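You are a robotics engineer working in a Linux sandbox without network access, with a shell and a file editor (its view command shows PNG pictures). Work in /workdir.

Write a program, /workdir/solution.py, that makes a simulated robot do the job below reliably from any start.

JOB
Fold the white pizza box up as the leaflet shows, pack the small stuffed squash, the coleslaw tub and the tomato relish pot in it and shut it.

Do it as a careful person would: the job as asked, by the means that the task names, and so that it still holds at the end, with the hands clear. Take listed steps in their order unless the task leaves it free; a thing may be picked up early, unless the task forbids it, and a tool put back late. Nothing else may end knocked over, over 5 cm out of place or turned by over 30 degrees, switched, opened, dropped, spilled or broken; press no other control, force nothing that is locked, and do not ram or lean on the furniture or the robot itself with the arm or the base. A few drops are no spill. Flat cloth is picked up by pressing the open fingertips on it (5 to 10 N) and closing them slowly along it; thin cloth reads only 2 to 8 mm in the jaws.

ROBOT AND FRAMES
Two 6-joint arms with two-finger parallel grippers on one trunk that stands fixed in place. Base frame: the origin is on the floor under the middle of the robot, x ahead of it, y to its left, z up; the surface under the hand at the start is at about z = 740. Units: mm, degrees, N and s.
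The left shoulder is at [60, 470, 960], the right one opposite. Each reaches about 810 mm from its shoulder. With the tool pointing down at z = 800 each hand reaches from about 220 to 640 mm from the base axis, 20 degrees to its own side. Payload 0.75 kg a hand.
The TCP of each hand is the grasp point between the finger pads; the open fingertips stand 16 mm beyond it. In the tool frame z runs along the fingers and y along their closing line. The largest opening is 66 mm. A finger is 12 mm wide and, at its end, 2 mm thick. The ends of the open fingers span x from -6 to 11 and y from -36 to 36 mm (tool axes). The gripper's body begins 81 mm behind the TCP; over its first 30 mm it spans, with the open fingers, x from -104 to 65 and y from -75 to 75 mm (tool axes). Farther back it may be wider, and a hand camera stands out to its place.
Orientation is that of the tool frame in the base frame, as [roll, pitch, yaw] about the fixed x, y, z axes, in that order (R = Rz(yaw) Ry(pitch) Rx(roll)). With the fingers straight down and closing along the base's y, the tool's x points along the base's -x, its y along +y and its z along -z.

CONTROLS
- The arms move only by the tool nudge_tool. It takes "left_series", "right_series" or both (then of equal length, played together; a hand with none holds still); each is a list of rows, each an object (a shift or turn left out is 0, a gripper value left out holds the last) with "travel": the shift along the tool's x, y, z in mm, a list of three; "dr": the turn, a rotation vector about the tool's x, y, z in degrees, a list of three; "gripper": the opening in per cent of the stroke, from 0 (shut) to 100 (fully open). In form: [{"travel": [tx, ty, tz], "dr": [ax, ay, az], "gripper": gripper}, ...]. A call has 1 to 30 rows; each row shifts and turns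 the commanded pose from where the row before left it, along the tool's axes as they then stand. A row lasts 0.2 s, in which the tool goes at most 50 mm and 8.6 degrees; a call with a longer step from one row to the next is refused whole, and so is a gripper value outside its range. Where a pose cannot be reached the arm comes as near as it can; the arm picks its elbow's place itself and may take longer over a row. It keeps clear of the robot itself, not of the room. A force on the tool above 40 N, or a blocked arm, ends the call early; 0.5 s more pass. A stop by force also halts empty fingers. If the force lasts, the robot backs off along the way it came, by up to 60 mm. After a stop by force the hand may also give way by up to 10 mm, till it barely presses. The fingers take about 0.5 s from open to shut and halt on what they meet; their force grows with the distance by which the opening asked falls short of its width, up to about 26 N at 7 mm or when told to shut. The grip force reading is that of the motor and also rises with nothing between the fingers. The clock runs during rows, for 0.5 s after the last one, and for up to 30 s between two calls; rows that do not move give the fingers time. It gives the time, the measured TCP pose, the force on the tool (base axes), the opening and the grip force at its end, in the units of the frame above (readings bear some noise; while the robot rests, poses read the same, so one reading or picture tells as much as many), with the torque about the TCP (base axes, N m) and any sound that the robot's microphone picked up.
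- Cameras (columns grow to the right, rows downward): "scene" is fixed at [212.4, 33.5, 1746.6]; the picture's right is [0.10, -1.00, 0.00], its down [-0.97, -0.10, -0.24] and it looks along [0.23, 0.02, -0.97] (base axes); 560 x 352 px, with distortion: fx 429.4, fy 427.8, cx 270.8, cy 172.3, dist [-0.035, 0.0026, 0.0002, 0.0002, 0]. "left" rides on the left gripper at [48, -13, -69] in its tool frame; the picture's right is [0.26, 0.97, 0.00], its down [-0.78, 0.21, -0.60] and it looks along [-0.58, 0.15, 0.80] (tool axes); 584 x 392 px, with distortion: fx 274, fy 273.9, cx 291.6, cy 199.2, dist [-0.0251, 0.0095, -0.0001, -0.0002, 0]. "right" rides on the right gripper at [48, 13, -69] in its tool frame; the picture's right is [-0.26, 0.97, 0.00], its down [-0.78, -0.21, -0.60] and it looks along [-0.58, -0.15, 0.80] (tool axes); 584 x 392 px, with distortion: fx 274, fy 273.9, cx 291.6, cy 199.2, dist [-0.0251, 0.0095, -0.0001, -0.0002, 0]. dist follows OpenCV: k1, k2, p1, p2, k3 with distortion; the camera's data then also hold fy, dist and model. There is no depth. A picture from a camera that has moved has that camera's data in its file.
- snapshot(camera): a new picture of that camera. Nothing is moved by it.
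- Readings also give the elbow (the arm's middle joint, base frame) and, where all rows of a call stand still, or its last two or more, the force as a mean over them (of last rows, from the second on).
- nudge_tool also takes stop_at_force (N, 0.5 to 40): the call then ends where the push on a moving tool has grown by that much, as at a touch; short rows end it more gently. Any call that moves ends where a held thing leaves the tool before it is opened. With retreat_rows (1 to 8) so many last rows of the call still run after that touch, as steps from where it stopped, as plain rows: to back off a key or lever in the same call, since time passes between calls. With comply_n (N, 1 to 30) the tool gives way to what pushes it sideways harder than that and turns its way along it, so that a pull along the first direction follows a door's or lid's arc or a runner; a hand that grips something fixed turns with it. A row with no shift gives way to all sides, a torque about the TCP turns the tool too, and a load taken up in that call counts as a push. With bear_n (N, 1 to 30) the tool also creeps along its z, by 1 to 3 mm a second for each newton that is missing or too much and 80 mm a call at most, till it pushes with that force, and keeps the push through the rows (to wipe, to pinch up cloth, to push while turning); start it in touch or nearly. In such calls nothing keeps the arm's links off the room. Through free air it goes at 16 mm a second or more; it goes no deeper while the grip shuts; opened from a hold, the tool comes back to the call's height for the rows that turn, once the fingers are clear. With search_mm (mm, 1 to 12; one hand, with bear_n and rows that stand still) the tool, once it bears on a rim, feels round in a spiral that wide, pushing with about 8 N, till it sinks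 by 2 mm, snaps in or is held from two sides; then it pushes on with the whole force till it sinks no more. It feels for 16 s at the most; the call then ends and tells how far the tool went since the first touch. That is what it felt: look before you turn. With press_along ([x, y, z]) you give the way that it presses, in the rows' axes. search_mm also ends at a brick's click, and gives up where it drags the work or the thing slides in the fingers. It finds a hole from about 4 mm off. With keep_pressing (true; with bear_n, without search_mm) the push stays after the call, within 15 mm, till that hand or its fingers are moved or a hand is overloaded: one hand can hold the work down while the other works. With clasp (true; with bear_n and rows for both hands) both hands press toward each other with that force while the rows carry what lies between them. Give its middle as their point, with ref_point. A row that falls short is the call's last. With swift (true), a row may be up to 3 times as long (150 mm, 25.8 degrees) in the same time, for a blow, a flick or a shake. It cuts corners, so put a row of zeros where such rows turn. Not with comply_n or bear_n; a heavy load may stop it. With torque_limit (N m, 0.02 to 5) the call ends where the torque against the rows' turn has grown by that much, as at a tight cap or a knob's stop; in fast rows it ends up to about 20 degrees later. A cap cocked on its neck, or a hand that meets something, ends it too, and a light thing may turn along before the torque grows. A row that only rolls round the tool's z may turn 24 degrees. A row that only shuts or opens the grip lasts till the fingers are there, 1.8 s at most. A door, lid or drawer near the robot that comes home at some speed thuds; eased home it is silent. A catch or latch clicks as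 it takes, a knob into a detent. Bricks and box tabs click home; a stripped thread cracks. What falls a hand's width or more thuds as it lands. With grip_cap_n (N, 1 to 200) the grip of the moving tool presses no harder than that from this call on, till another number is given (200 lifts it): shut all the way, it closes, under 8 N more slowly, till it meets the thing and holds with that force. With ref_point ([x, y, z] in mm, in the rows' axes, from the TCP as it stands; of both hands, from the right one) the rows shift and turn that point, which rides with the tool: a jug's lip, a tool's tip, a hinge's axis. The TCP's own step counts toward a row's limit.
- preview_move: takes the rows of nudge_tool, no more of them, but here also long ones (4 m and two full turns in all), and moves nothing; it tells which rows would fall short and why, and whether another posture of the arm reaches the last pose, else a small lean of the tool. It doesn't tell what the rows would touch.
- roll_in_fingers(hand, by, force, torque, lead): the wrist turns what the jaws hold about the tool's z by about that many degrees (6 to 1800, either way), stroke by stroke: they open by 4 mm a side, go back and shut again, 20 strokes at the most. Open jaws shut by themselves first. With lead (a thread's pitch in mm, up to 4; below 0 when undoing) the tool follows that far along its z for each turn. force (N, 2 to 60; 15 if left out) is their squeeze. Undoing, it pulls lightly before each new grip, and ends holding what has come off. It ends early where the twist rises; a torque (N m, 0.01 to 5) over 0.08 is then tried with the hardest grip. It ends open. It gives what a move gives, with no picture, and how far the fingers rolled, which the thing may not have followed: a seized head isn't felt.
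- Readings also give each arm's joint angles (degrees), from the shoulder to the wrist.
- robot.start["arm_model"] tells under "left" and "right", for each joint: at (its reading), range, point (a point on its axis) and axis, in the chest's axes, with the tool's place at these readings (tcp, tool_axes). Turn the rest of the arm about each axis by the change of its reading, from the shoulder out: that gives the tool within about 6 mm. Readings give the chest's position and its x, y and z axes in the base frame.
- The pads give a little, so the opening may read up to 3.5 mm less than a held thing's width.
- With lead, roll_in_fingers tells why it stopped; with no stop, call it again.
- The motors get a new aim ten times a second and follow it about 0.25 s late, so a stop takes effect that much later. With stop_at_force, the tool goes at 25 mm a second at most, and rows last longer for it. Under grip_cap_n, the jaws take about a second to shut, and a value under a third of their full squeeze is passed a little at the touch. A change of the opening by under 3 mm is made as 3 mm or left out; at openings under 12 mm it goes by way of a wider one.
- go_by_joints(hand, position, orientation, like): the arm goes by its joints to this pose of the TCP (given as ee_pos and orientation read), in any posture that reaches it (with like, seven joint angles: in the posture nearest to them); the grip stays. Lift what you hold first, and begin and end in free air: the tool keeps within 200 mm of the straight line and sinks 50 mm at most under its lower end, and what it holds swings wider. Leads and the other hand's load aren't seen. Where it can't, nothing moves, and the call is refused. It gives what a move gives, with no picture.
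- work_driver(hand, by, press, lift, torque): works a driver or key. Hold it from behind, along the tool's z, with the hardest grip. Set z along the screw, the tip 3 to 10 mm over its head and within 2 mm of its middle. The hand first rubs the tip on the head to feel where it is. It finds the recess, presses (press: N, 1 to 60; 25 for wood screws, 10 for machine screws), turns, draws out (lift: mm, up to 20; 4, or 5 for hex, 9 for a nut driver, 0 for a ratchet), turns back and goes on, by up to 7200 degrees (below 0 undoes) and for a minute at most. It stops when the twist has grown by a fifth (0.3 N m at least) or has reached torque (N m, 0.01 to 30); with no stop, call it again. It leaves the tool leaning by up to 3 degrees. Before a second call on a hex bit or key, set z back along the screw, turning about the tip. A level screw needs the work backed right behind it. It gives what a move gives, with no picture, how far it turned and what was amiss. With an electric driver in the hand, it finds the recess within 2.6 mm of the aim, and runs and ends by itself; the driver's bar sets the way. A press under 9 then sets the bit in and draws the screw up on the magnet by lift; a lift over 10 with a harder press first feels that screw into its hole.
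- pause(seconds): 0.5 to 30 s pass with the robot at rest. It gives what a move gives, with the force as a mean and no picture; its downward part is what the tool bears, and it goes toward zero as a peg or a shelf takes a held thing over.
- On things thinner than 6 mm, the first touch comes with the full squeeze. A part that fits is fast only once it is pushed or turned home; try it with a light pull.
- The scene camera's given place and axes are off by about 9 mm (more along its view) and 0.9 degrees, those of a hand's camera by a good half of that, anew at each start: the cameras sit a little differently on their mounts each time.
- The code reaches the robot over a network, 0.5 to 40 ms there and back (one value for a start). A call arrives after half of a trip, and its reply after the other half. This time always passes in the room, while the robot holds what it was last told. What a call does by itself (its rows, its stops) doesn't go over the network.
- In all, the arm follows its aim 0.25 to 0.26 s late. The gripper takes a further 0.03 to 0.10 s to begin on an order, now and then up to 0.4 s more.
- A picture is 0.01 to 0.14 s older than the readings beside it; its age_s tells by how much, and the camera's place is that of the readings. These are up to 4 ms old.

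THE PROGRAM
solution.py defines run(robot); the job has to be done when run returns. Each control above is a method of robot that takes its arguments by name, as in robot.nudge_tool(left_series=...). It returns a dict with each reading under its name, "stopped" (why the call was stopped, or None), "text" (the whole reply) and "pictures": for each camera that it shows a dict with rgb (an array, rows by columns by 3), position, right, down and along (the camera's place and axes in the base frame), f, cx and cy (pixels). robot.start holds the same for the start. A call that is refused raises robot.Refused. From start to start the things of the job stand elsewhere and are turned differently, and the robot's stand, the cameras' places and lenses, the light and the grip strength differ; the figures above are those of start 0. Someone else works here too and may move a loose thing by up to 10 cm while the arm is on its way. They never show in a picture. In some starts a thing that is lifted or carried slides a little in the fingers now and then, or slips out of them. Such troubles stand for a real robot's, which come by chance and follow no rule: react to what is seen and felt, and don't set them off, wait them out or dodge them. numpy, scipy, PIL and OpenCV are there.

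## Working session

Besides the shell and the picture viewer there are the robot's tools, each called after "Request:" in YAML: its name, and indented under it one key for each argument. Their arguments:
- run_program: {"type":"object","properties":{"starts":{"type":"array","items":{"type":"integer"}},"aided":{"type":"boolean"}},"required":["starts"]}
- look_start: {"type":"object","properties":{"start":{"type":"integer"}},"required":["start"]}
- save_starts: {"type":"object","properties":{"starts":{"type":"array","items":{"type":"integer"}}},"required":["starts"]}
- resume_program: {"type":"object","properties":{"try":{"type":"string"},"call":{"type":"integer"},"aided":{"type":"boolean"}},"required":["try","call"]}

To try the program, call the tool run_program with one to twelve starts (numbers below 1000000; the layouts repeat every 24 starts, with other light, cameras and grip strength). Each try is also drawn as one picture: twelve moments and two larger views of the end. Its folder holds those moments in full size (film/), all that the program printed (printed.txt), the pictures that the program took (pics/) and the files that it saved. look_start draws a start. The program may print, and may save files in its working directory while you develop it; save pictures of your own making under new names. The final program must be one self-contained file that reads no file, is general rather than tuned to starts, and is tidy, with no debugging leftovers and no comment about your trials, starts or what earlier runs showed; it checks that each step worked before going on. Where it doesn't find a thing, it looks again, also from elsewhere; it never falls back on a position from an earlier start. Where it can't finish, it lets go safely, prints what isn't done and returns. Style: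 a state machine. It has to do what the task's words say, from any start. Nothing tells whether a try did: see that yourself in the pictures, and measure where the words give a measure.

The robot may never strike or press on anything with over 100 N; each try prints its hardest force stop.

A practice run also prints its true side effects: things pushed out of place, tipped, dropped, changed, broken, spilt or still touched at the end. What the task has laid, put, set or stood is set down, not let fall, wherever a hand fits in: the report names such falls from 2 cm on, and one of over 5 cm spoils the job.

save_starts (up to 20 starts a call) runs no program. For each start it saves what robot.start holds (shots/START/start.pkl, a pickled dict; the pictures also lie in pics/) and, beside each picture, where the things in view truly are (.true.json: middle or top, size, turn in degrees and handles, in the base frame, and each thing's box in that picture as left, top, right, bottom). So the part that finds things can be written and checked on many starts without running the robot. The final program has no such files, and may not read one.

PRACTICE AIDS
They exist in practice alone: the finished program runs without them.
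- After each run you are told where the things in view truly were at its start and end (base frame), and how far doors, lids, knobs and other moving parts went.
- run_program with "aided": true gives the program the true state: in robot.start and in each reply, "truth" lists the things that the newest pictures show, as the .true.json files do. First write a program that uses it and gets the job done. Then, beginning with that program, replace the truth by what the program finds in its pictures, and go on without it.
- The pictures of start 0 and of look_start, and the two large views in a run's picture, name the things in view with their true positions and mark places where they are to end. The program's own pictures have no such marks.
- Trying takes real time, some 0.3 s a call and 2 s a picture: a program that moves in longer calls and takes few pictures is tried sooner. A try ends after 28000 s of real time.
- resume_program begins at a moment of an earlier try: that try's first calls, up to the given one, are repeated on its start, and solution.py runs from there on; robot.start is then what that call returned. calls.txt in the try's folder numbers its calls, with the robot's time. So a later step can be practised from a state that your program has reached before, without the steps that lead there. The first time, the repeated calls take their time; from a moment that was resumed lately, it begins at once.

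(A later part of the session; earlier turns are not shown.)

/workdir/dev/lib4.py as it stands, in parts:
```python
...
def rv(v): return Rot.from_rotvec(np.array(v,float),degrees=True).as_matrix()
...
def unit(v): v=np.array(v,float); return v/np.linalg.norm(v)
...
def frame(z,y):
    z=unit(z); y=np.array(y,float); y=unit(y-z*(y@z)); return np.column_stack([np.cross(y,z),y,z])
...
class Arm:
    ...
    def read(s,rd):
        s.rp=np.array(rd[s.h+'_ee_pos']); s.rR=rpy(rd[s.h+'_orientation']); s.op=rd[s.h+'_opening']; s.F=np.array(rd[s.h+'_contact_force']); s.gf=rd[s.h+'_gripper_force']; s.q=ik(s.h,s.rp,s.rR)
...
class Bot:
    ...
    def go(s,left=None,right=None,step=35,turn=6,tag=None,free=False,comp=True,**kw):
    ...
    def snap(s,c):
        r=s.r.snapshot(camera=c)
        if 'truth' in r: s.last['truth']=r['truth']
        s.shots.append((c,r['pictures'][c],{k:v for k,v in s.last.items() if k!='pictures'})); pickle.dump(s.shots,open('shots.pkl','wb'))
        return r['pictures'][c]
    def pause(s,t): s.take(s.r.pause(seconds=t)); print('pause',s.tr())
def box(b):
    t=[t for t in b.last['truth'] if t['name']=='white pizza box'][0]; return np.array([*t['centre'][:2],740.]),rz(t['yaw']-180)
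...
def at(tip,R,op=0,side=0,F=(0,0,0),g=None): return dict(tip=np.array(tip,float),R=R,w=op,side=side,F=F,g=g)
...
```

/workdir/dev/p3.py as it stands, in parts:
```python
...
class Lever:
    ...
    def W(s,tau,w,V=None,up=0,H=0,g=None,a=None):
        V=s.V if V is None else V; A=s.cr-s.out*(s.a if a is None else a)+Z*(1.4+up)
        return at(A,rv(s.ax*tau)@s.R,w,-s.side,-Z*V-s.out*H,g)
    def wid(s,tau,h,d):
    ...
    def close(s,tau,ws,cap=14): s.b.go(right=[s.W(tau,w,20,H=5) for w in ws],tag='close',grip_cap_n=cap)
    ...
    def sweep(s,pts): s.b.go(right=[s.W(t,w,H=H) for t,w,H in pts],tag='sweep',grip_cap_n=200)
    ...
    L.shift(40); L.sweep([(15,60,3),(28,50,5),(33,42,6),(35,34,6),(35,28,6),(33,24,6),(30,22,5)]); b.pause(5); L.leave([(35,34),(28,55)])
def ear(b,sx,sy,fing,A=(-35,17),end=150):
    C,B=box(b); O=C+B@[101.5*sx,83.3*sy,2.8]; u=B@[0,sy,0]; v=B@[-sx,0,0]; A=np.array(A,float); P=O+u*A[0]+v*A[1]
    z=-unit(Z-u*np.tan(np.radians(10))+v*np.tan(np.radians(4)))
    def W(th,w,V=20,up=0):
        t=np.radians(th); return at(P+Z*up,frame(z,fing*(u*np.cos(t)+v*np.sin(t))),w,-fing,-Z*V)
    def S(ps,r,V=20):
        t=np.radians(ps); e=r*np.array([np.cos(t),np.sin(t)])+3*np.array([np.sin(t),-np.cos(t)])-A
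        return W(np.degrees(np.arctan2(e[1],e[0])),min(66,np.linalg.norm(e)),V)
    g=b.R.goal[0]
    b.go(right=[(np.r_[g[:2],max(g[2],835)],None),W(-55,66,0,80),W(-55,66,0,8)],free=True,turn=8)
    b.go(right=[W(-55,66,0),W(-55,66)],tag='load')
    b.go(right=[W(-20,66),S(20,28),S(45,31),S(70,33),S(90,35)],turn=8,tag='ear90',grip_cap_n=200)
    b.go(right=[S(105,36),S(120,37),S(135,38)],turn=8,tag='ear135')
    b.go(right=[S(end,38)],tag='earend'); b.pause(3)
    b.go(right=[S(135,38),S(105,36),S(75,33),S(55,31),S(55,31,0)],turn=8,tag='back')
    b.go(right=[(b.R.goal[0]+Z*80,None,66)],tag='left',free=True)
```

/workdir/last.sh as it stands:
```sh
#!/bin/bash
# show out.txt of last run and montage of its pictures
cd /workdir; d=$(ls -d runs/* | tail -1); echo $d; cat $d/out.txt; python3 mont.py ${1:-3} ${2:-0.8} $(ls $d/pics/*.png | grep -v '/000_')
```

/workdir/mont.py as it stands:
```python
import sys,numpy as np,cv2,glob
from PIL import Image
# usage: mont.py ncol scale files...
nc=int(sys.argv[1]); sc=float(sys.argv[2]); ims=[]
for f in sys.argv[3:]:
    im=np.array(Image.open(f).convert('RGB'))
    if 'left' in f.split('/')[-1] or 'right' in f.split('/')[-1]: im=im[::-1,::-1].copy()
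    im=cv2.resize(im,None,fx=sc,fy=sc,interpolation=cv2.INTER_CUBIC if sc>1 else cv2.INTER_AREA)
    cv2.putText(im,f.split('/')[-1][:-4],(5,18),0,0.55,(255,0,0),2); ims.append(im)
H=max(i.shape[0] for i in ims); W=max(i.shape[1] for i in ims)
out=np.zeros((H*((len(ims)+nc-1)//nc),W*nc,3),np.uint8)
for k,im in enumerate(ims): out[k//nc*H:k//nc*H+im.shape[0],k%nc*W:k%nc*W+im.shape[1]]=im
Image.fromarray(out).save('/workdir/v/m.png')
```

Request:
resume_program:
  try: "runs/030_start12"
  call: 37
  aided: true

```text
start 12: the program ran to its end; ended at 105 s after 15 calls; force stops 0; side effects: none; picture: runs/031_start12/film.png
truly, at the start (base frame, mm): white pizza box middle [422.0, -164.0, 741.0], turned -180.0 degrees; small stuffed squash middle [593.0, 152.0, 768.0], turned -86.0 degrees; white pizza box inside top [422.0, -165.0, 743.0], turned -180.0 degrees; coleslaw tub middle [473.0, 145.0, 769.0], turned -86.0 degrees; tomato relish pot middle [396.0, 140.0, 765.0], turned -86.0 degrees; cherry cheese board middle [518.0, 147.0, 745.0], turned -86.0 degrees; white pizza box right side middle [296.0, -164.0, 741.0], turned to -0.0 degrees (shut 90.0, open 0.0); white pizza box back wall middle [422.0, -275.0, 741.0], turned to -0.0 degrees (shut 90.0, open 0.0); white pizza box front wall middle [422.0, -53.0, 741.0], turned to -0.0 degrees (shut 90.0, open 0.0); white pizza box right back ear middle [296.0, -275.0, 741.0], turned to 0.0 degrees (shut 90.0, open 0.0); white pizza box right front ear middle [296.0, -52.0, 741.0], turned to -0.0 degrees (shut 90.0, open 0.0); white pizza box wall top middle [421.0, -25.0, 741.0], turned to -0.0 degrees (shut 90.0, open 0.0); white pizza box left side middle [548.0, -163.0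, 741.0], turned to 0.0 degrees (shut 90.0, open 0.0); white pizza box inner wall middle [421.0, 3.0, 741.0], turned to -0.0 degrees (shut 90.0, open 0.0); white pizza box left back ear middle [548.0, -274.0, 741.0], turned to 0.0 degrees (shut 90.0, open 0.0); white pizza box left front ear middle [548.0, -51.0, 741.0], turned to -0.0 degrees (shut 90.0, open 0.0)
truly, at the end (base frame, mm): white pizza box middle [417.0, -230.0, 741.0], turned 171.0 degrees; small stuffed squash middle [593.0, 152.0, 768.0], turned -86.0 degrees; coleslaw tub middle [473.0, 145.0, 769.0], turned -86.0 degrees; tomato relish pot middle [396.0, 140.0, 765.0], turned -86.0 degrees; white pizza box right front ear middle [329.0, -103.0, 766.0], turned to 1.5 degrees (shut 90.0, open 0.0); white pizza box right side middle [312.0, -215.0, 766.0], turned to 78.2 degrees (shut 90.0, open 0.0); white pizza box front wall middle [434.0, -120.0, 742.0], turned to 0.0 degrees (shut 90.0, open 0.0); white pizza box wall top middle [438.0, -93.0, 742.0], turned to 0.1 degrees (shut 90.0, open 0.0); white pizza box inner wall middle [442.0, -66.0, 742.0], turned to 1.1 degrees (shut 90.0, open 0.0); white pizza box left front ear middle [544.0, -136.0, 764.0], turned to 0.3 degrees (shut 90.0, open 0.0); white pizza box back wall middle [401.0, -340.0, 742.0], turned to 0.0 degrees (shut 90.0, open 0.0); white pizza box left side middle [527.0, -247.0, 764.0], turned to 66.7 degrees (shut 90.0, open 0.0); cherry cheese board middle [518.0, 147.0, 745.0], turned -86.0 degrees; white pizza box left back ear middle [511.0, -356.0, 764.0], turned to 0.3 degrees (shut 90.0, open 0.0); white pizza box lid middle [385.0, -445.0, 742.0], turned to -0.0 degrees (shut 90.0, open 0.0); white pizza box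 left lid wing middle [499.0, -466.0, 742.0], turned to 0.2 degrees (shut 90.0, open 0.0)
truly, parts that move: white pizza box right side turns from 90 (shut) to 0 (open) degrees: -0 at the start, -0 to 134.2 on the way, 78.2 at the end; white pizza box back wall turns from 90 (shut) to 0 (open) degrees: -0 at the start, -0 to 0.4 on the way, 0 at the end; white pizza box front wall turns from 90 (shut) to 0 (open) degrees: -0 at the start, -1.8 to 0.5 on the way, 0 at the end; white pizza box right back ear turns from 90 (shut) to 0 (open) degrees: 0 at the start, -0.1 to 0.3 on the way, -0.1 at the end; white pizza box right front ear turns from 90 (shut) to 0 (open) degrees: -0 at the start, -0.2 to 11.5 on the way, 1.5 at the end; white pizza box wall top turns from 90 (shut) to 0 (open) degrees: -0 at the start, -0.1 to 0.4 on the way, 0.1 at the end; white pizza box left side turns from 90 (shut) to 0 (open) degrees: 0 at the start, 0 to 117.6 on the way, 66.7 at the end; white pizza box inner wall turns from 90 (shut) to 0 (open) degrees: -0 at the start, -0 to 1.1 on the way, 1.1 at the end
```

```bash
cd /workdir; ./last.sh 2 1
```

```text
runs/031_start12
load r e [0.3 -1.4 0.0] tips [385.8 -185.4 742.7] [386.8 -251.3 742.8] F [2.9 1.7 15.8] op 65.9 0.1 ls=67 rs=77 box 386,-217,741 1 0
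drag r e [-16.3 13.5 -0.3] tips [422.5 -188.8 742.8] [424.1 -254.3 742.5] F [-11.7 0.0 20.3] op 65.5 0.0 box 419,-218,741 0 0
up r e [-0.7 -2.6 -1.2] tips [439.5 -204.6 831.8] [438.8 -270.5 831.5] F [-0.3 -0.6 -2.6] op 65.9 0.1 box 423,-221,741 0 0
load r e [-0.5 -0.7 -0.5] tips [281.7 -147.1 751.0] [340.8 -173.2 742.5] F [3.0 2.3 23.8] op 65.1 0.2 box 423,-221,741 0 0
th-55 r e [-0.2 -1.1 -0.5] tips [287.3 -137.8 752.2] [341.5 -173.4 742.6] F [-0.9 -0.9 19.8] op 65.5 0.0 box 423,-221,741 0 0
th-45 r e [0.3 -1.5 -0.9] tips [295.3 -129.6 752.8] [342.0 -173.7 742.2] F [0.1 0.0 17.3] op 65.1 0.1 box 423,-221,741 0 0
th-35 r e [0.5 -1.8 -0.9] tips [303.8 -122.5 753.5] [342.6 -174.1 742.2] F [-0.6 -0.9 18.1] op 65.5 0.0 rfe=6 rs=85 box 423,-221,741 0 0
th-25 r e [0.7 -2.3 -1.1] tips [314.1 -117.3 753.6] [342.9 -174.4 742.0] F [-0.2 -1.4 19.5] op 65.1 0.1 rfe=10 rs=97 box 423,-221,741 0 0
th-15 r e [-1.8 -2.1 -0.3] tips [320.2 -113.7 754.4] [342.9 -174.4 742.8] F [-3.2 -4.8 22.9] op 65.9 0.0 rs=105 fw=-2 box 423,-221,742 0 0
th-5 r e [-2.3 -0.1 0.0] tips [330.0 -109.5 754.3] [343.7 -172.9 742.9] F [-3.4 -4.4 20.9] op 65.9 0.0 box 417,-230,742 -8 0
up r e [-1.5 -0.1 -1.3] tips [307.4 -116.7 833.8] [339.6 -172.9 821.6] F [-0.8 -0.2 -2.3] op 65.9 0.0 rfe=2 rs=78 fw=0 box 417,-230,741 -9 0
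```

```bash
cd /workdir
python3 - <<'EOF'
s=open('dev/p3.py').read()
s=s[:s.index('def ear(')]+'''def ear(b,sx,sy,fing,A=(-30,25),end=136,V=26):
    C,B=box(b); O=C+B@[101.5*sx,83.3*sy,2.8]; u=B@[0,sy,0]; v=B@[-sx,0,0]; A=np.array(A,float); P=O+u*A[0]+v*A[1]
    def W(th,w,lean,V=V,up=0):
        t=np.radians(th); y=u*np.cos(t)+v*np.sin(t); n=v*np.cos(t)-u*np.sin(t)
        if np.cross(fing*y,-Z)@n<0: lean=lean*1.6
        return at(P+Z*up,frame(-unit(Z-n*np.tan(np.radians(lean))),fing*(y+Z*.08)),w,-fing,-Z*V) if 0 else at(P+Z*(up+5*np.sin(np.radians(lean))),rv(np.cross(y,Z)*4)@frame(-unit(Z-n*np.tan(np.radians(lean))),fing*y),w,-fing,-Z*V)
    def S(ps,r,lean,V=V):
        t=np.radians(ps); e=r*np.array([np.cos(t),np.sin(t)])+4*np.array([np.sin(t),-np.cos(t)])-A
        return W(np.degrees(np.arctan2(e[1],e[0])),min(66,np.linalg.norm(e)),lean,V)
    g=b.R.goal[0]
    b.go(right=[(np.r_[g[:2],max(g[2],835)],None),W(-50,66,14,0,80),W(-50,66,14,0,8)],free=True,turn=8)
    b.go(right=[W(-50,66,14,0),W(-50,66,14)],tag='load')
    b.go(right=[S(0,29,14),S(15,30,14),S(30,31,14)],turn=8,tag='ear30',grip_cap_n=200)
    b.go(right=[S(45,32,12),S(60,33,9)],turn=8,tag='ear60')
    b.go(right=[S(75,34,6),S(90,35,3)],turn=8,tag='ear90')
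    b.go(right=[S(105,36,0),S(120,37,0)],turn=8,tag='ear120')
    b.go(right=[S(end,38,0),S(end+10,38,0)],tag='earend'); b.pause(3)
    b.go(right=[S(120,38,0),S(90,36,0),S(55,33,0),S(55,33,0,0)],turn=8,tag='back')
    b.go(right=[(b.R.goal[0]+Z*80,None,66)],tag='left',free=True)
'''
s=s.replace("return at(P+Z*up,frame(-unit(Z-n*np.tan(np.radians(lean))),fing*(y+Z*.08)),w,-fing,-Z*V) if 0 else at","return at")
open('dev/p3.py','w').write(s)
EOF
cat > dev/e19.py <<'EOF'
def main(b):
    b.snap('scene'); b.go(right=[(b.R.goal[0]+[10,0,20],None)],free=True)
    ear(b,-1,1,1); ear(b,-1,-1,1)
EOF
cat dev/lib4.py dev/p3.py dev/e19.py > solution.py;  python3 dev/dry.py 417 -230 -9; tail -2 runs/031_start12/calls.txt
```

```text
t 46.100000000000065 qmin [36.1 8.2 75.7 -39.8 10.1 -165.2] qmax [56.3 36.8 133.9 4.0 87.7 92.5] maxstep [2.1 4.9 8.7 18.5 9.5 27.1]
51 102.1 s nudge_tool
52 104.9 s nudge_tool
```

Request:
resume_program:
  try: "runs/031_start12"
  call: 52
  aided: true

```text
start 12: the program ran to its end; ended at 139 s after 17 calls; force stops 0; side effects: supper box is still touched; supper box right back ear is still touched; picture: runs/032_start12/film.png
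truly, at the start (base frame, mm): white pizza box middle [422.0, -164.0, 741.0], turned -180.0 degrees; small stuffed squash middle [593.0, 152.0, 768.0], turned -86.0 degrees; white pizza box inside top [422.0, -165.0, 743.0], turned -180.0 degrees; coleslaw tub middle [473.0, 145.0, 769.0], turned -86.0 degrees; tomato relish pot middle [396.0, 140.0, 765.0], turned -86.0 degrees; cherry cheese board middle [518.0, 147.0, 745.0], turned -86.0 degrees; white pizza box right side middle [296.0, -164.0, 741.0], turned to -0.0 degrees (shut 90.0, open 0.0); white pizza box back wall middle [422.0, -275.0, 741.0], turned to -0.0 degrees (shut 90.0, open 0.0); white pizza box front wall middle [422.0, -53.0, 741.0], turned to -0.0 degrees (shut 90.0, open 0.0); white pizza box right back ear middle [296.0, -275.0, 741.0], turned to 0.0 degrees (shut 90.0, open 0.0); white pizza box right front ear middle [296.0, -52.0, 741.0], turned to -0.0 degrees (shut 90.0, open 0.0); white pizza box wall top middle [421.0, -25.0, 741.0], turned to -0.0 degrees (shut 90.0, open 0.0); white pizza box left side middle [548.0, -163.0, 741.0], turned to 0.0 degrees (shut 90.0, open 0.0); white pizza box inner wall middle [421.0, 3.0, 741.0], turned to -0.0 degrees (shut 90.0, open 0.0); white pizza box left back ear middle [548.0, -274.0, 741.0], turned to 0.0 degrees (shut 90.0, open 0.0); white pizza box left front ear middle [548.0, -51.0, 741.0], turned to -0.0 degrees (shut 90.0, open 0.0)
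truly, at the end (base frame, mm): white pizza box middle [422.0, -213.0, 741.0], turned -164.0 degrees; small stuffed squash middle [593.0, 152.0, 768.0], turned -86.0 degrees; white pizza box inside top [422.0, -215.0, 743.0], turned -164.0 degrees; coleslaw tub middle [473.0, 145.0, 769.0], turned -86.0 degrees; tomato relish pot middle [396.0, 140.0, 765.0], turned -86.0 degrees; white pizza box right back ear middle [369.0, -313.0, 770.0], turned to 94.6 degrees (shut 90.0, open 0.0); white pizza box right side middle [320.0, -243.0, 766.0], turned to 80.0 degrees (shut 90.0, open 0.0); white pizza box back wall middle [453.0, -320.0, 741.0], turned to 0.2 degrees (shut 90.0, open 0.0); white pizza box right lid wing middle [373.0, -457.0, 742.0], turned to 0.1 degrees (shut 90.0, open 0.0); white pizza box right front ear middle [320.0, -145.0, 770.0], turned to 68.8 degrees (shut 90.0, open 0.0); white pizza box lid middle [483.0, -422.0, 742.0], turned to -0.1 degrees (shut 90.0, open 0.0); white pizza box left back ear middle [560.0, -288.0, 764.0], turned to 0.3 degrees (shut 90.0, open 0.0); white pizza box front wall middle [391.0, -106.0, 742.0], turned to 0.4 degrees (shut 90.0, open 0.0); white pizza box left side middle [529.0, -182.0, 764.0], turned to 66.2 degrees (shut 90.0, open 0.0); white pizza box wall top middle [383.0, -80.0, 742.0], turned to 0.1 degrees (shut 90.0, open 0.0); white pizza box inner wall middle [375.0, -53.0, 743.0], turned to 0.9 degrees (shut 90.0, open 0.0)
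truly, parts that move: white pizza box right side turns from 90 (shut) to 0 (open) degrees: -0 at the start, -0 to 105.8 on the way, 80 at the end; white pizza box back wall turns from 90 (shut) to 0 (open) degrees: -0 at the start, -0 to 0.4 on the way, 0.2 at the end; white pizza box front wall turns from 90 (shut) to 0 (open) degrees: -0 at the start, -1.8 to 0.4 on the way, 0.4 at the end; white pizza box right back ear turns from 90 (shut) to 0 (open) degrees: 0 at the start, -0.1 to 94.6 on the way, 94.6 at the end; white pizza box right front ear turns from 90 (shut) to 0 (open) degrees: -0 at the start, -0.2 to 68.8 on the way, 68.8 at the end; white pizza box wall top turns from 90 (shut) to 0 (open) degrees: -0 at the start, -0.1 to 0.4 on the way, 0.1 at the end; white pizza box left side turns from 90 (shut) to 0 (open) degrees: 0 at the start, 0 to 67.2 on the way, 66.2 at the end; white pizza box inner wall turns from 90 (shut) to 0 (open) degrees: -0 at the start, -0 to 1.1 on the way, 0.9 at the end
```

```bash
cd /workdir; ./last.sh 2 1
```

```text
runs/032_start12
load r e [-2.3 -1.1 -1.3] tips [303.7 -118.0 747.2] [348.4 -165.8 744.1] F [4.2 6.9 20.7] op 65.5 0.1 rs=78 ls=67 box 417,-230,741 -9 0
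ear30 r e [-1.4 -3.6 -0.7] tips [343.4 -109.7 747.2] [349.9 -169.0 744.9] F [1.2 1.1 19.9] op 59.7 0.0 box 417,-231,741 -9 0
ear60 r e [0.3 -5.5 -0.4] tips [359.0 -122.3 746.6] [350.8 -171.1 744.1] F [0.3 -1.2 22.1] op 49.5 0.1 rs=84 box 417,-231,741 -9 0
ear90 r e [1.3 -7.4 -0.5] tips [366.1 -141.1 744.9] [351.2 -173.2 743.0] F [-0.2 -2.3 23.6] op 35.5 0.1 box 417,-231,741 -9 0
ear120 r e [1.1 -8.0 -0.4] tips [362.1 -160.3 743.5] [350.8 -173.7 742.5] F [5.7 2.1 16.7] op 17.6 0.2 rs=81 box 417,-231,741 -9 0
earend r e [2.4 -5.4 -0.1] tips [350.2 -163.9 743.2] [353.6 -175.9 742.4] F [1.6 1.7 20.0] op 12.5 22.9 box 429,-208,741 15 0
pause box 429,-208,741 15 0
back r e [0.8 -0.5 1.6] tips [358.6 -114.6 748.0] [350.5 -165.8 744.5] F [-0.3 0.4 -1.7] op 51.9 0.0 rs=76 box 427,-209,742 15 0
left r e [-1.1 -3.0 -0.4] tips [357.7 -110.3 826.3] [347.6 -175.3 822.1] F [0.0 -0.2 -2.7] op 65.9 0.1 box 427,-209,742 15 0
load r e [0.9 1.3 0.2] tips [329.7 -332.6 748.4] [368.3 -279.3 744.6] F [3.1 2.9 22.7] op 65.9 0.3 box 427,-209,741 15 0
ear30 r e [-3.9 0.9 0.2] tips [364.7 -339.7 747.9] [363.9 -279.3 744.6] F [3.9 3.9 11.1] op 60.5 1.4 rs=79 box 422,-212,741 16 0
ear60 r e [-3.4 0.7 -0.2] tips [377.4 -327.6 746.5] [363.9 -279.2 743.7] F [-4.6 -1.4 25.9] op 50.3 0.0 rs=80 box 422,-212,741 16 0
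ear90 r e [-3.2 1.0 -0.1] tips [381.6 -309.3 745.2] [364.2 -279.3 743.2] F [-1.3 -1.0 23.3] op 34.7 0.1 box 422,-213,741 16 0
LIMIT right [32.5 25.6 119.5 -9.0 34.9 178.7] [371.1 -292.8 758.3]
```

```bash
cd /workdir && ls dev runs | head -100
```

```text
dev:
dry.py
e1.py
e10.py
e11.py
e12.py
e13.py
e14.py
e15.py
e16.py
e17.py
e18.py
e19.py
e2.py
e3.py
e4.py
e5.py
e6.py
e7.py
e8.py
e9.py
fing.py
fing2.py
flat.py
flatfit.pkl
fr.py
ik.py
kin.py
lag.py
lib0.py
lib1.py
lib2.py
lib4.py
p3.py
rect.py
refine.py
stiff.py

runs:
003_start22
004_start12
005_start12
006_start12
007_start12
008_start12
009_start12
010_start12
011_start12
012_start12
013_start12
014_start12
015_start12
016_start12
017_start12
018_start12
019_start12
020_start12
021_start12
022_start12
023_start12
024_start12
025_start12
026_start12
027_start12
028_start12
029_start12
030_start12
031_start12
032_start12
```

```bash
cd /workdir && cat dev/lib4.py && cat dev/p3.py && cat dev/e19.py
```

```text
import numpy as np, cv2, json, pickle
from scipy.spatial.transform import Rotation as Rot
np.set_printoptions(precision=1,suppress=True,linewidth=200,formatter={'float':lambda v:'%.1f'%v})
def rpy(o): return Rot.from_euler('xyz',o,degrees=True).as_matrix()
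def rv(v): return Rot.from_rotvec(np.array(v,float),degrees=True).as_matrix()
def rvec(R): return Rot.from_matrix(R).as_rotvec(degrees=True)
def unit(v): v=np.array(v,float); return v/np.linalg.norm(v)
def rx(a): a=np.radians(a); c,s=np.cos(a),np.sin(a); return np.array([[1,0,0],[0,c,-s],[0,s,c]])
def ry(a): a=np.radians(a); c,s=np.cos(a),np.sin(a); return np.array([[c,0,s],[0,1,0],[-s,0,c]])
def rz(a): a=np.radians(a); c,s=np.cos(a),np.sin(a); return np.array([[c,-s,0],[s,c,0],[0,0,1]])
def frame(z,y):
    z=unit(z); y=np.array(y,float); y=unit(y-z*(y@z)); return np.column_stack([np.cross(y,z),y,z])
DOWN=frame([0,0,-1],[0,1,0])
def tipv(side,op): return np.array([4.6,side*op/2,14.6])
def print(*a):
    with open('out.txt','a') as f: f.write(' '.join(str(x) for x in a)+'\n')
L1,L2,L3,OFF=305.94,300.,200.,11.31
LO=np.array([-175,-104,2,-175,-105,-175.]); HI=np.array([175,70,178,175,126,175.])
PLAY=np.array([.14,.66,.4,.1,.2,.15])
def fk(h,q):
    s=1 if h=='right' else -1
    W=rz(s*q[0]); e=np.array([60,-470*s,960.])+W@ry(q[1]+OFF)@[0,0,L1]; F=W@ry(q[1]+q[2]); R=F@rz(s*q[3])@ry(q[4])@rz(s*q[5])
    return e+F@[0,0,L2]+L3*R[:,2],R
def ik(h,p,R):
    s=1 if h=='right' else -1
    w=p-L3*R[:,2]-[60,-470*s,960.]
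    a=np.degrees(np.arctan2(w[1],w[0])); r=np.hypot(w[0],w[1]); d=np.linalg.norm(w)
    c=np.clip((d*d-L1*L1-L2*L2)/(2*L1*L2),-1,1); el=np.degrees(np.arccos(c))
    up=np.degrees(np.arctan2(r,w[2])-np.arctan2(L2*np.sqrt(1-c*c),L1+L2*c))
    M=(rz(a)@ry(up+el)).T@R
    return np.array([s*a,up-OFF,el+OFF,s*np.degrees(np.arctan2(M[1,2],M[0,2])),np.degrees(np.arccos(np.clip(M[2,2],-1,1))),s*np.degrees(np.arctan2(M[2,1],-M[2,0]))])
SOFT=np.array([.8,.17,.3,.6,.25,1.5])
def jac(h,q):
    p,R=fk(h,q); J=[]
    for j in range(6):
        p2,R2=fk(h,q+np.eye(6)[j]*.01); J.append(np.r_[(p2-p)/1000,np.radians(rvec(R2@R.T))]/np.radians(.01))
    return np.array(J).T
class Abort(Exception): pass
class Arm:
    def __init__(s,h,rd):
        s.h=h; s.dp=np.zeros(3); s.dR=np.eye(3); s.play=np.zeros(6); s.bias=np.zeros(6); s.read(rd); s.sync()
    def read(s,rd):
        s.rp=np.array(rd[s.h+'_ee_pos']); s.rR=rpy(rd[s.h+'_orientation']); s.op=rd[s.h+'_opening']; s.F=np.array(rd[s.h+'_contact_force']); s.gf=rd[s.h+'_gripper_force']; s.q=ik(s.h,s.rp,s.rR)
    def sync(s): s.sent=(s.rp,s.rR); s.goal=s.pose(); s.qd=s.q; s.play=s.play*0; s.push=np.zeros(3); s.width=s.grip=s.op
    def pose(s): return s.rp+s.dp,s.dR@s.rR
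    def joints(s,p,R): return ik(s.h,p-s.dp,s.dR.T@R)
    def tip(s,side=0): p,R=s.pose(); return p+R@tipv(side,s.op)
    def rows(s,wps,step,turn,comp):
        p,R=s.goal; sp,sR=s.sent; qd=s.qd; play=s.play; f=s.push; w=s.width; gs=s.grip; out=[]; due=gs
        for x in wps:
            if not isinstance(x,dict): x=dict(tip=(p if x[0] is None else np.array(x[0],float)),R=R if len(x)<2 or x[1] is None else x[1],w=x[2] if len(x)>2 else w,side=None,F=x[3] if len(x)>3 else f,g=None)
            off=(lambda w:tipv(x['side'],w)) if x['side'] is not None else (lambda w:np.zeros(3))
            t=p+R@off(w); d=rvec(R.T@x['R']); F=np.array(x['F'],float)
            n=max(1,int(np.ceil(max(np.linalg.norm(x['tip']-x['R']@off(x['w'])-p)/step,np.linalg.norm(d)/turn,np.linalg.norm(F-f)/7,abs(x['w']-w)/(11 if F.any() or f.any() else 66))-1e-6)))
            dt,df,dw=(x['tip']-t)/n,(F-f)/n,(x['w']-w)/n
            for i in range(n):
                R=R@rv(d/n); t=t+dt; f=f+df; w+=dw; p=t-R@off(w); q=s.joints(p,R)
                if np.any(q<LO+1) or np.any(q>HI-1) or q[2]<25 or q[4]<8: print('LIMIT',s.h,q,p); raise Abort
                if np.abs(f).max()>1e-6: q=q+SOFT*(jac(s.h,q)[:3].T@f)
                else: f=0*f
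                if comp: play=np.clip(play+2*(q-qd),-PLAY,PLAY)
                qd=q; cp,cR=fk(s.h,q+play+s.bias)
                row={'travel':(sR.T@(cp-sp)).tolist(),'dr':rvec(sR.T@cR).tolist()}; sp,sR=cp,cR
                if x['g'] is not None: due=x['g']
                if abs(due-gs)>=3: gs=due; row['gripper']=float(np.clip(gs/.66,0,100))
                due=w if x['g'] is None else x['g']
                out.append((row,(p,R),(sp,sR),qd,play,f,w,gs))
        if abs(due-gs)>=2: out.append(({'travel':[0,0,0],'gripper':float(np.clip(due/.66,0,100))},*out[-1][1:-1],due))
        return out
class Bot:
    def __init__(s,robot):
        s.log=[]; s.seen={}; s.shots=[]; s.r=robot; s.last=robot.start; s.arms={h:Arm(h,s.last) for h in('left','right')}; s.L=s.arms['left']; s.R=s.arms['right']
        s.R.dp=np.array([.4,.6,-1.3]); s.R.dR=rv([1.1,.44,-2.36]); s.L.dp=np.array([0,0,-7.6]); s.R.sync(); s.L.sync()
    def take(s,rd):
        s.last=rd
        for a in s.arms.values(): a.read(rd)
        return rd
    def go(s,left=None,right=None,step=35,turn=6,tag=None,free=False,comp=True,**kw):
        ser={h:s.arms[h].rows(w,step,turn,comp) for h,w in(('left',left),('right',right)) if w}
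        n=max(len(v) for v in ser.values())
        for h,v in ser.items():
            while len(v)<n: v.append(({'travel':[0,0,0]},*v[-1][1:]))
        for i in range(0,n,30):
            s.take(s.r.nudge_tool(**{h+'_series':[x[0] for x in v[i:i+30]] for h,v in ser.items()},**kw))
            for h,v in ser.items(): a=s.arms[h]; a.goal,a.sent,a.qd,a.play,a.push,a.width,a.grip=v[min(i+29,n-1)][1:]
            if s.last['stopped'] or 'out of reach' in s.last['text']:
                print('STOP',s.last['stopped'],[l for l in s.last['text'].split('\n') if 'reach' in l])
                if 'stop_at_force' not in kw: raise Abort
                for h in ser: s.arms[h].sync()
                break
        extra=[l for l in s.last['text'].split('\n') if not l.startswith(('left_','right_','chest','time','truth','stops so')) and 'joints allow' not in l]
        if extra and tag is None: print(*extra)
        for h in ser:
            a=s.arms[h]
            s.log.append((h,tag,ik(h,*a.sent),a.q,a.F,s.last[h+'_moment'],a.play,a.bias)); pickle.dump(s.log,open('log.pkl','wb'))
            if free: a.bias=a.bias+(a.qd-a.q)
            if tag is not None: print(tag,h[0],'e',a.pose()[0]-a.goal[0],'tips',*([a.tip(1),a.tip(-1)] if a.op>3 else [a.tip()]),'F',a.F,'op',a.op,a.gf,s.tr(),*extra)
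        return s.last
    def tr(s):
        T={t['name'][16:]:t for t in s.last.get('truth',[]) if t['name'].startswith('white')}
        return ' '.join([f"{''.join(x[0] for x in n.split())}={T[n]['now']:.0f}" for n in T if abs(T[n].get('now',0)-s.seen.get(n,0))>=1.5 and s.seen.update({n:T[n]['now']}) is None]+([f"box {T['']['centre'][0]:.0f},{T['']['centre'][1]:.0f},{T['']['centre'][2]:.0f} {T['']['yaw']%360-180:.0f} {T['']['tilt']}"] if '' in T else []))
    def snap(s,c):
        r=s.r.snapshot(camera=c)
        if 'truth' in r: s.last['truth']=r['truth']
        s.shots.append((c,r['pictures'][c],{k:v for k,v in s.last.items() if k!='pictures'})); pickle.dump(s.shots,open('shots.pkl','wb'))
        return r['pictures'][c]
    def pause(s,t): s.take(s.r.pause(seconds=t)); print('pause',s.tr())
def box(b):
    t=[t for t in b.last['truth'] if t['name']=='white pizza box'][0]; return np.array([*t['centre'][:2],740.]),rz(t['yaw']-180)
def lean(d,t):
    d=unit([d[0],d[1],0]); t=np.radians(t); return frame(d*np.sin(t)+[0,0,-np.cos(t)],np.cross([0,0,1],d))
def at(tip,R,op=0,side=0,F=(0,0,0),g=None): return dict(tip=np.array(tip,float),R=R,w=op,side=side,F=F,g=g)
def run(robot):
    try: main(Bot(robot))
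    except Abort: pass
def angle(b,n): return [t['now'] for t in b.last['truth'] if t['name']=='white pizza box '+n][0]
Z=np.array([0,0,1.])
class Lever:
    def __init__(s,b,cr,out,side=1,V=24):
        s.b=b; s.cr=cr; s.out=out; s.ax=np.cross(out,Z); s.R=frame(-Z,out*side); s.side=side; s.V=V; s.a=0
    def W(s,tau,w,V=None,up=0,H=0,g=None,a=None):
        V=s.V if V is None else V; A=s.cr-s.out*(s.a if a is None else a)+Z*(1.4+up)
        return at(A,rv(s.ax*tau)@s.R,w,-s.side,-Z*V-s.out*H,g)
    def wid(s,tau,h,d):
        t=np.radians(tau); p=np.array([s.a+h*np.sin(t),1.4+h*np.cos(t)]); u=np.array([-np.cos(t),np.sin(t)])
        return -p@u+np.sqrt((p@u)**2-p@p+d*d)-.1*h
    def land(s,a,tau=-2.3,hi=80,o=0):
        s.a=a; b=s.b; g=b.R.goal[0]
        b.go(right=[(np.r_[g[:2],max(g[2],835)],None),s.W(tau,66,0,hi,a=a-o),s.W(tau,66,0,12,a=a-o)],free=True,turn=8)
        b.go(right=[s.W(tau,66,0,6)],free=True)
        b.go(right=[s.W(tau,66,0),s.W(tau,66)],tag='load')
    def stroke(s,d,rest,top=38,cap=10,h0=0):
        h=d*np.sin(np.radians(rest))+h0; t0=0 if rest else -2.3
        s.b.go(right=[s.W(t0,s.wid(t0,h,d),H=5,g=0)]*3+[s.W(t,s.wid(t,h,d),H=5,g=0) for t in np.linspace(t0,top,7)[1:]],turn=8,tag='stroke',grip_cap_n=cap)
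    def back(s,top=38,tau=1):
        w=s.b.R.op
        s.b.go(right=[s.W(top,w,18,H=3,g=w+4),s.W(top-7,min(66,w+16),18,H=2),s.W(top-21,66,18,H=2),s.W(tau,66,H=2)],turn=8,tag='back')
    def close(s,tau,ws,cap=14): s.b.go(right=[s.W(tau,w,20,H=5) for w in ws],tag='close',grip_cap_n=cap)
    def shift(s,a):
        s.b.go(right=[s.W(3,66,0),s.W(3,66,0,6),s.W(3,66,0,6,a=a)],free=True); s.a=a
        s.b.go(right=[s.W(3,66,0),s.W(3,66)],tag='load')
    def sweep(s,pts): s.b.go(right=[s.W(t,w,H=H) for t,w,H in pts],tag='sweep',grip_cap_n=200)
    def leave(s,pts=()):
        s.b.go(right=[s.W(t,w,18) for t,w in pts]+[s.W(3,66,14),s.W(3,66,0),s.W(3,66,0,5,a=s.a-6),s.W(3,66,0,80,a=s.a-6)],turn=8,tag='left',free=True)
def drag(b,to,yaw=0):
    C,B=box(b); R=B@DOWN; T=np.array([*to,740.]); Q=rz(yaw)@DOWN
    def W(C,R,V,up=0): return at(C+Z*(2.8+up),R,66,0,-Z*V)
    b.go(right=[W(C,R,0,60),W(C,R,0,8)],free=True)
    b.go(right=[W(C,R,0),W(C,R,14)],tag='load'); b.go(right=[W(T,Q,14)],step=15,tag='drag')
    b.go(right=[W(T,Q,0),W(T,Q,0,90)],tag='up',free=True)
def side(b,sx,fing):
    C,B=box(b); L=Lever(b,C+B@[101.5*sx,0,1.4],B@[sx,0,0],fing); d=48.6
    L.land(66-d-4); L.stroke(d,0); L.back(); L.stroke(d,21); L.back(); L.stroke(d,32); L.close(38,[29,24,20,17,17]); L.back()
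    L.shift(40); L.sweep([(15,60,3),(28,50,5),(33,42,6),(35,34,6),(35,28,6),(33,24,6),(30,22,5)]); b.pause(5); L.leave([(35,34),(28,55)])
def ear(b,sx,sy,fing,A=(-30,25),end=136,V=26):
    C,B=box(b); O=C+B@[101.5*sx,83.3*sy,2.8]; u=B@[0,sy,0]; v=B@[-sx,0,0]; A=np.array(A,float); P=O+u*A[0]+v*A[1]
    def W(th,w,lean,V=V,up=0):
        t=np.radians(th); y=u*np.cos(t)+v*np.sin(t); n=v*np.cos(t)-u*np.sin(t)
        if np.cross(fing*y,-Z)@n<0: lean=lean*1.6
        return at(P+Z*(up+5*np.sin(np.radians(lean))),rv(np.cross(y,Z)*4)@frame(-unit(Z-n*np.tan(np.radians(lean))),fing*y),w,-fing,-Z*V)
    def S(ps,r,lean,V=V):
        t=np.radians(ps); e=r*np.array([np.cos(t),np.sin(t)])+4*np.array([np.sin(t),-np.cos(t)])-A
        return W(np.degrees(np.arctan2(e[1],e[0])),min(66,np.linalg.norm(e)),lean,V)
    g=b.R.goal[0]
    b.go(right=[(np.r_[g[:2],max(g[2],835)],None),W(-50,66,14,0,80),W(-50,66,14,0,8)],free=True,turn=8)
    b.go(right=[W(-50,66,14,0),W(-50,66,14)],tag='load')
    b.go(right=[S(0,29,14),S(15,30,14),S(30,31,14)],turn=8,tag='ear30',grip_cap_n=200)
    b.go(right=[S(45,32,12),S(60,33,9)],turn=8,tag='ear60')
    b.go(right=[S(75,34,6),S(90,35,3)],turn=8,tag='ear90')
    b.go(right=[S(105,36,0),S(120,37,0)],turn=8,tag='ear120')
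    b.go(right=[S(end,38,0),S(end+10,38,0)],tag='earend'); b.pause(3)
    b.go(right=[S(120,38,0),S(90,36,0),S(55,33,0),S(55,33,0,0)],turn=8,tag='back')
    b.go(right=[(b.R.goal[0]+Z*80,None,66)],tag='left',free=True)
def main(b):
    b.snap('scene'); b.go(right=[(b.R.goal[0]+[10,0,20],None)],free=True)
    ear(b,-1,1,1); ear(b,-1,-1,1)
```

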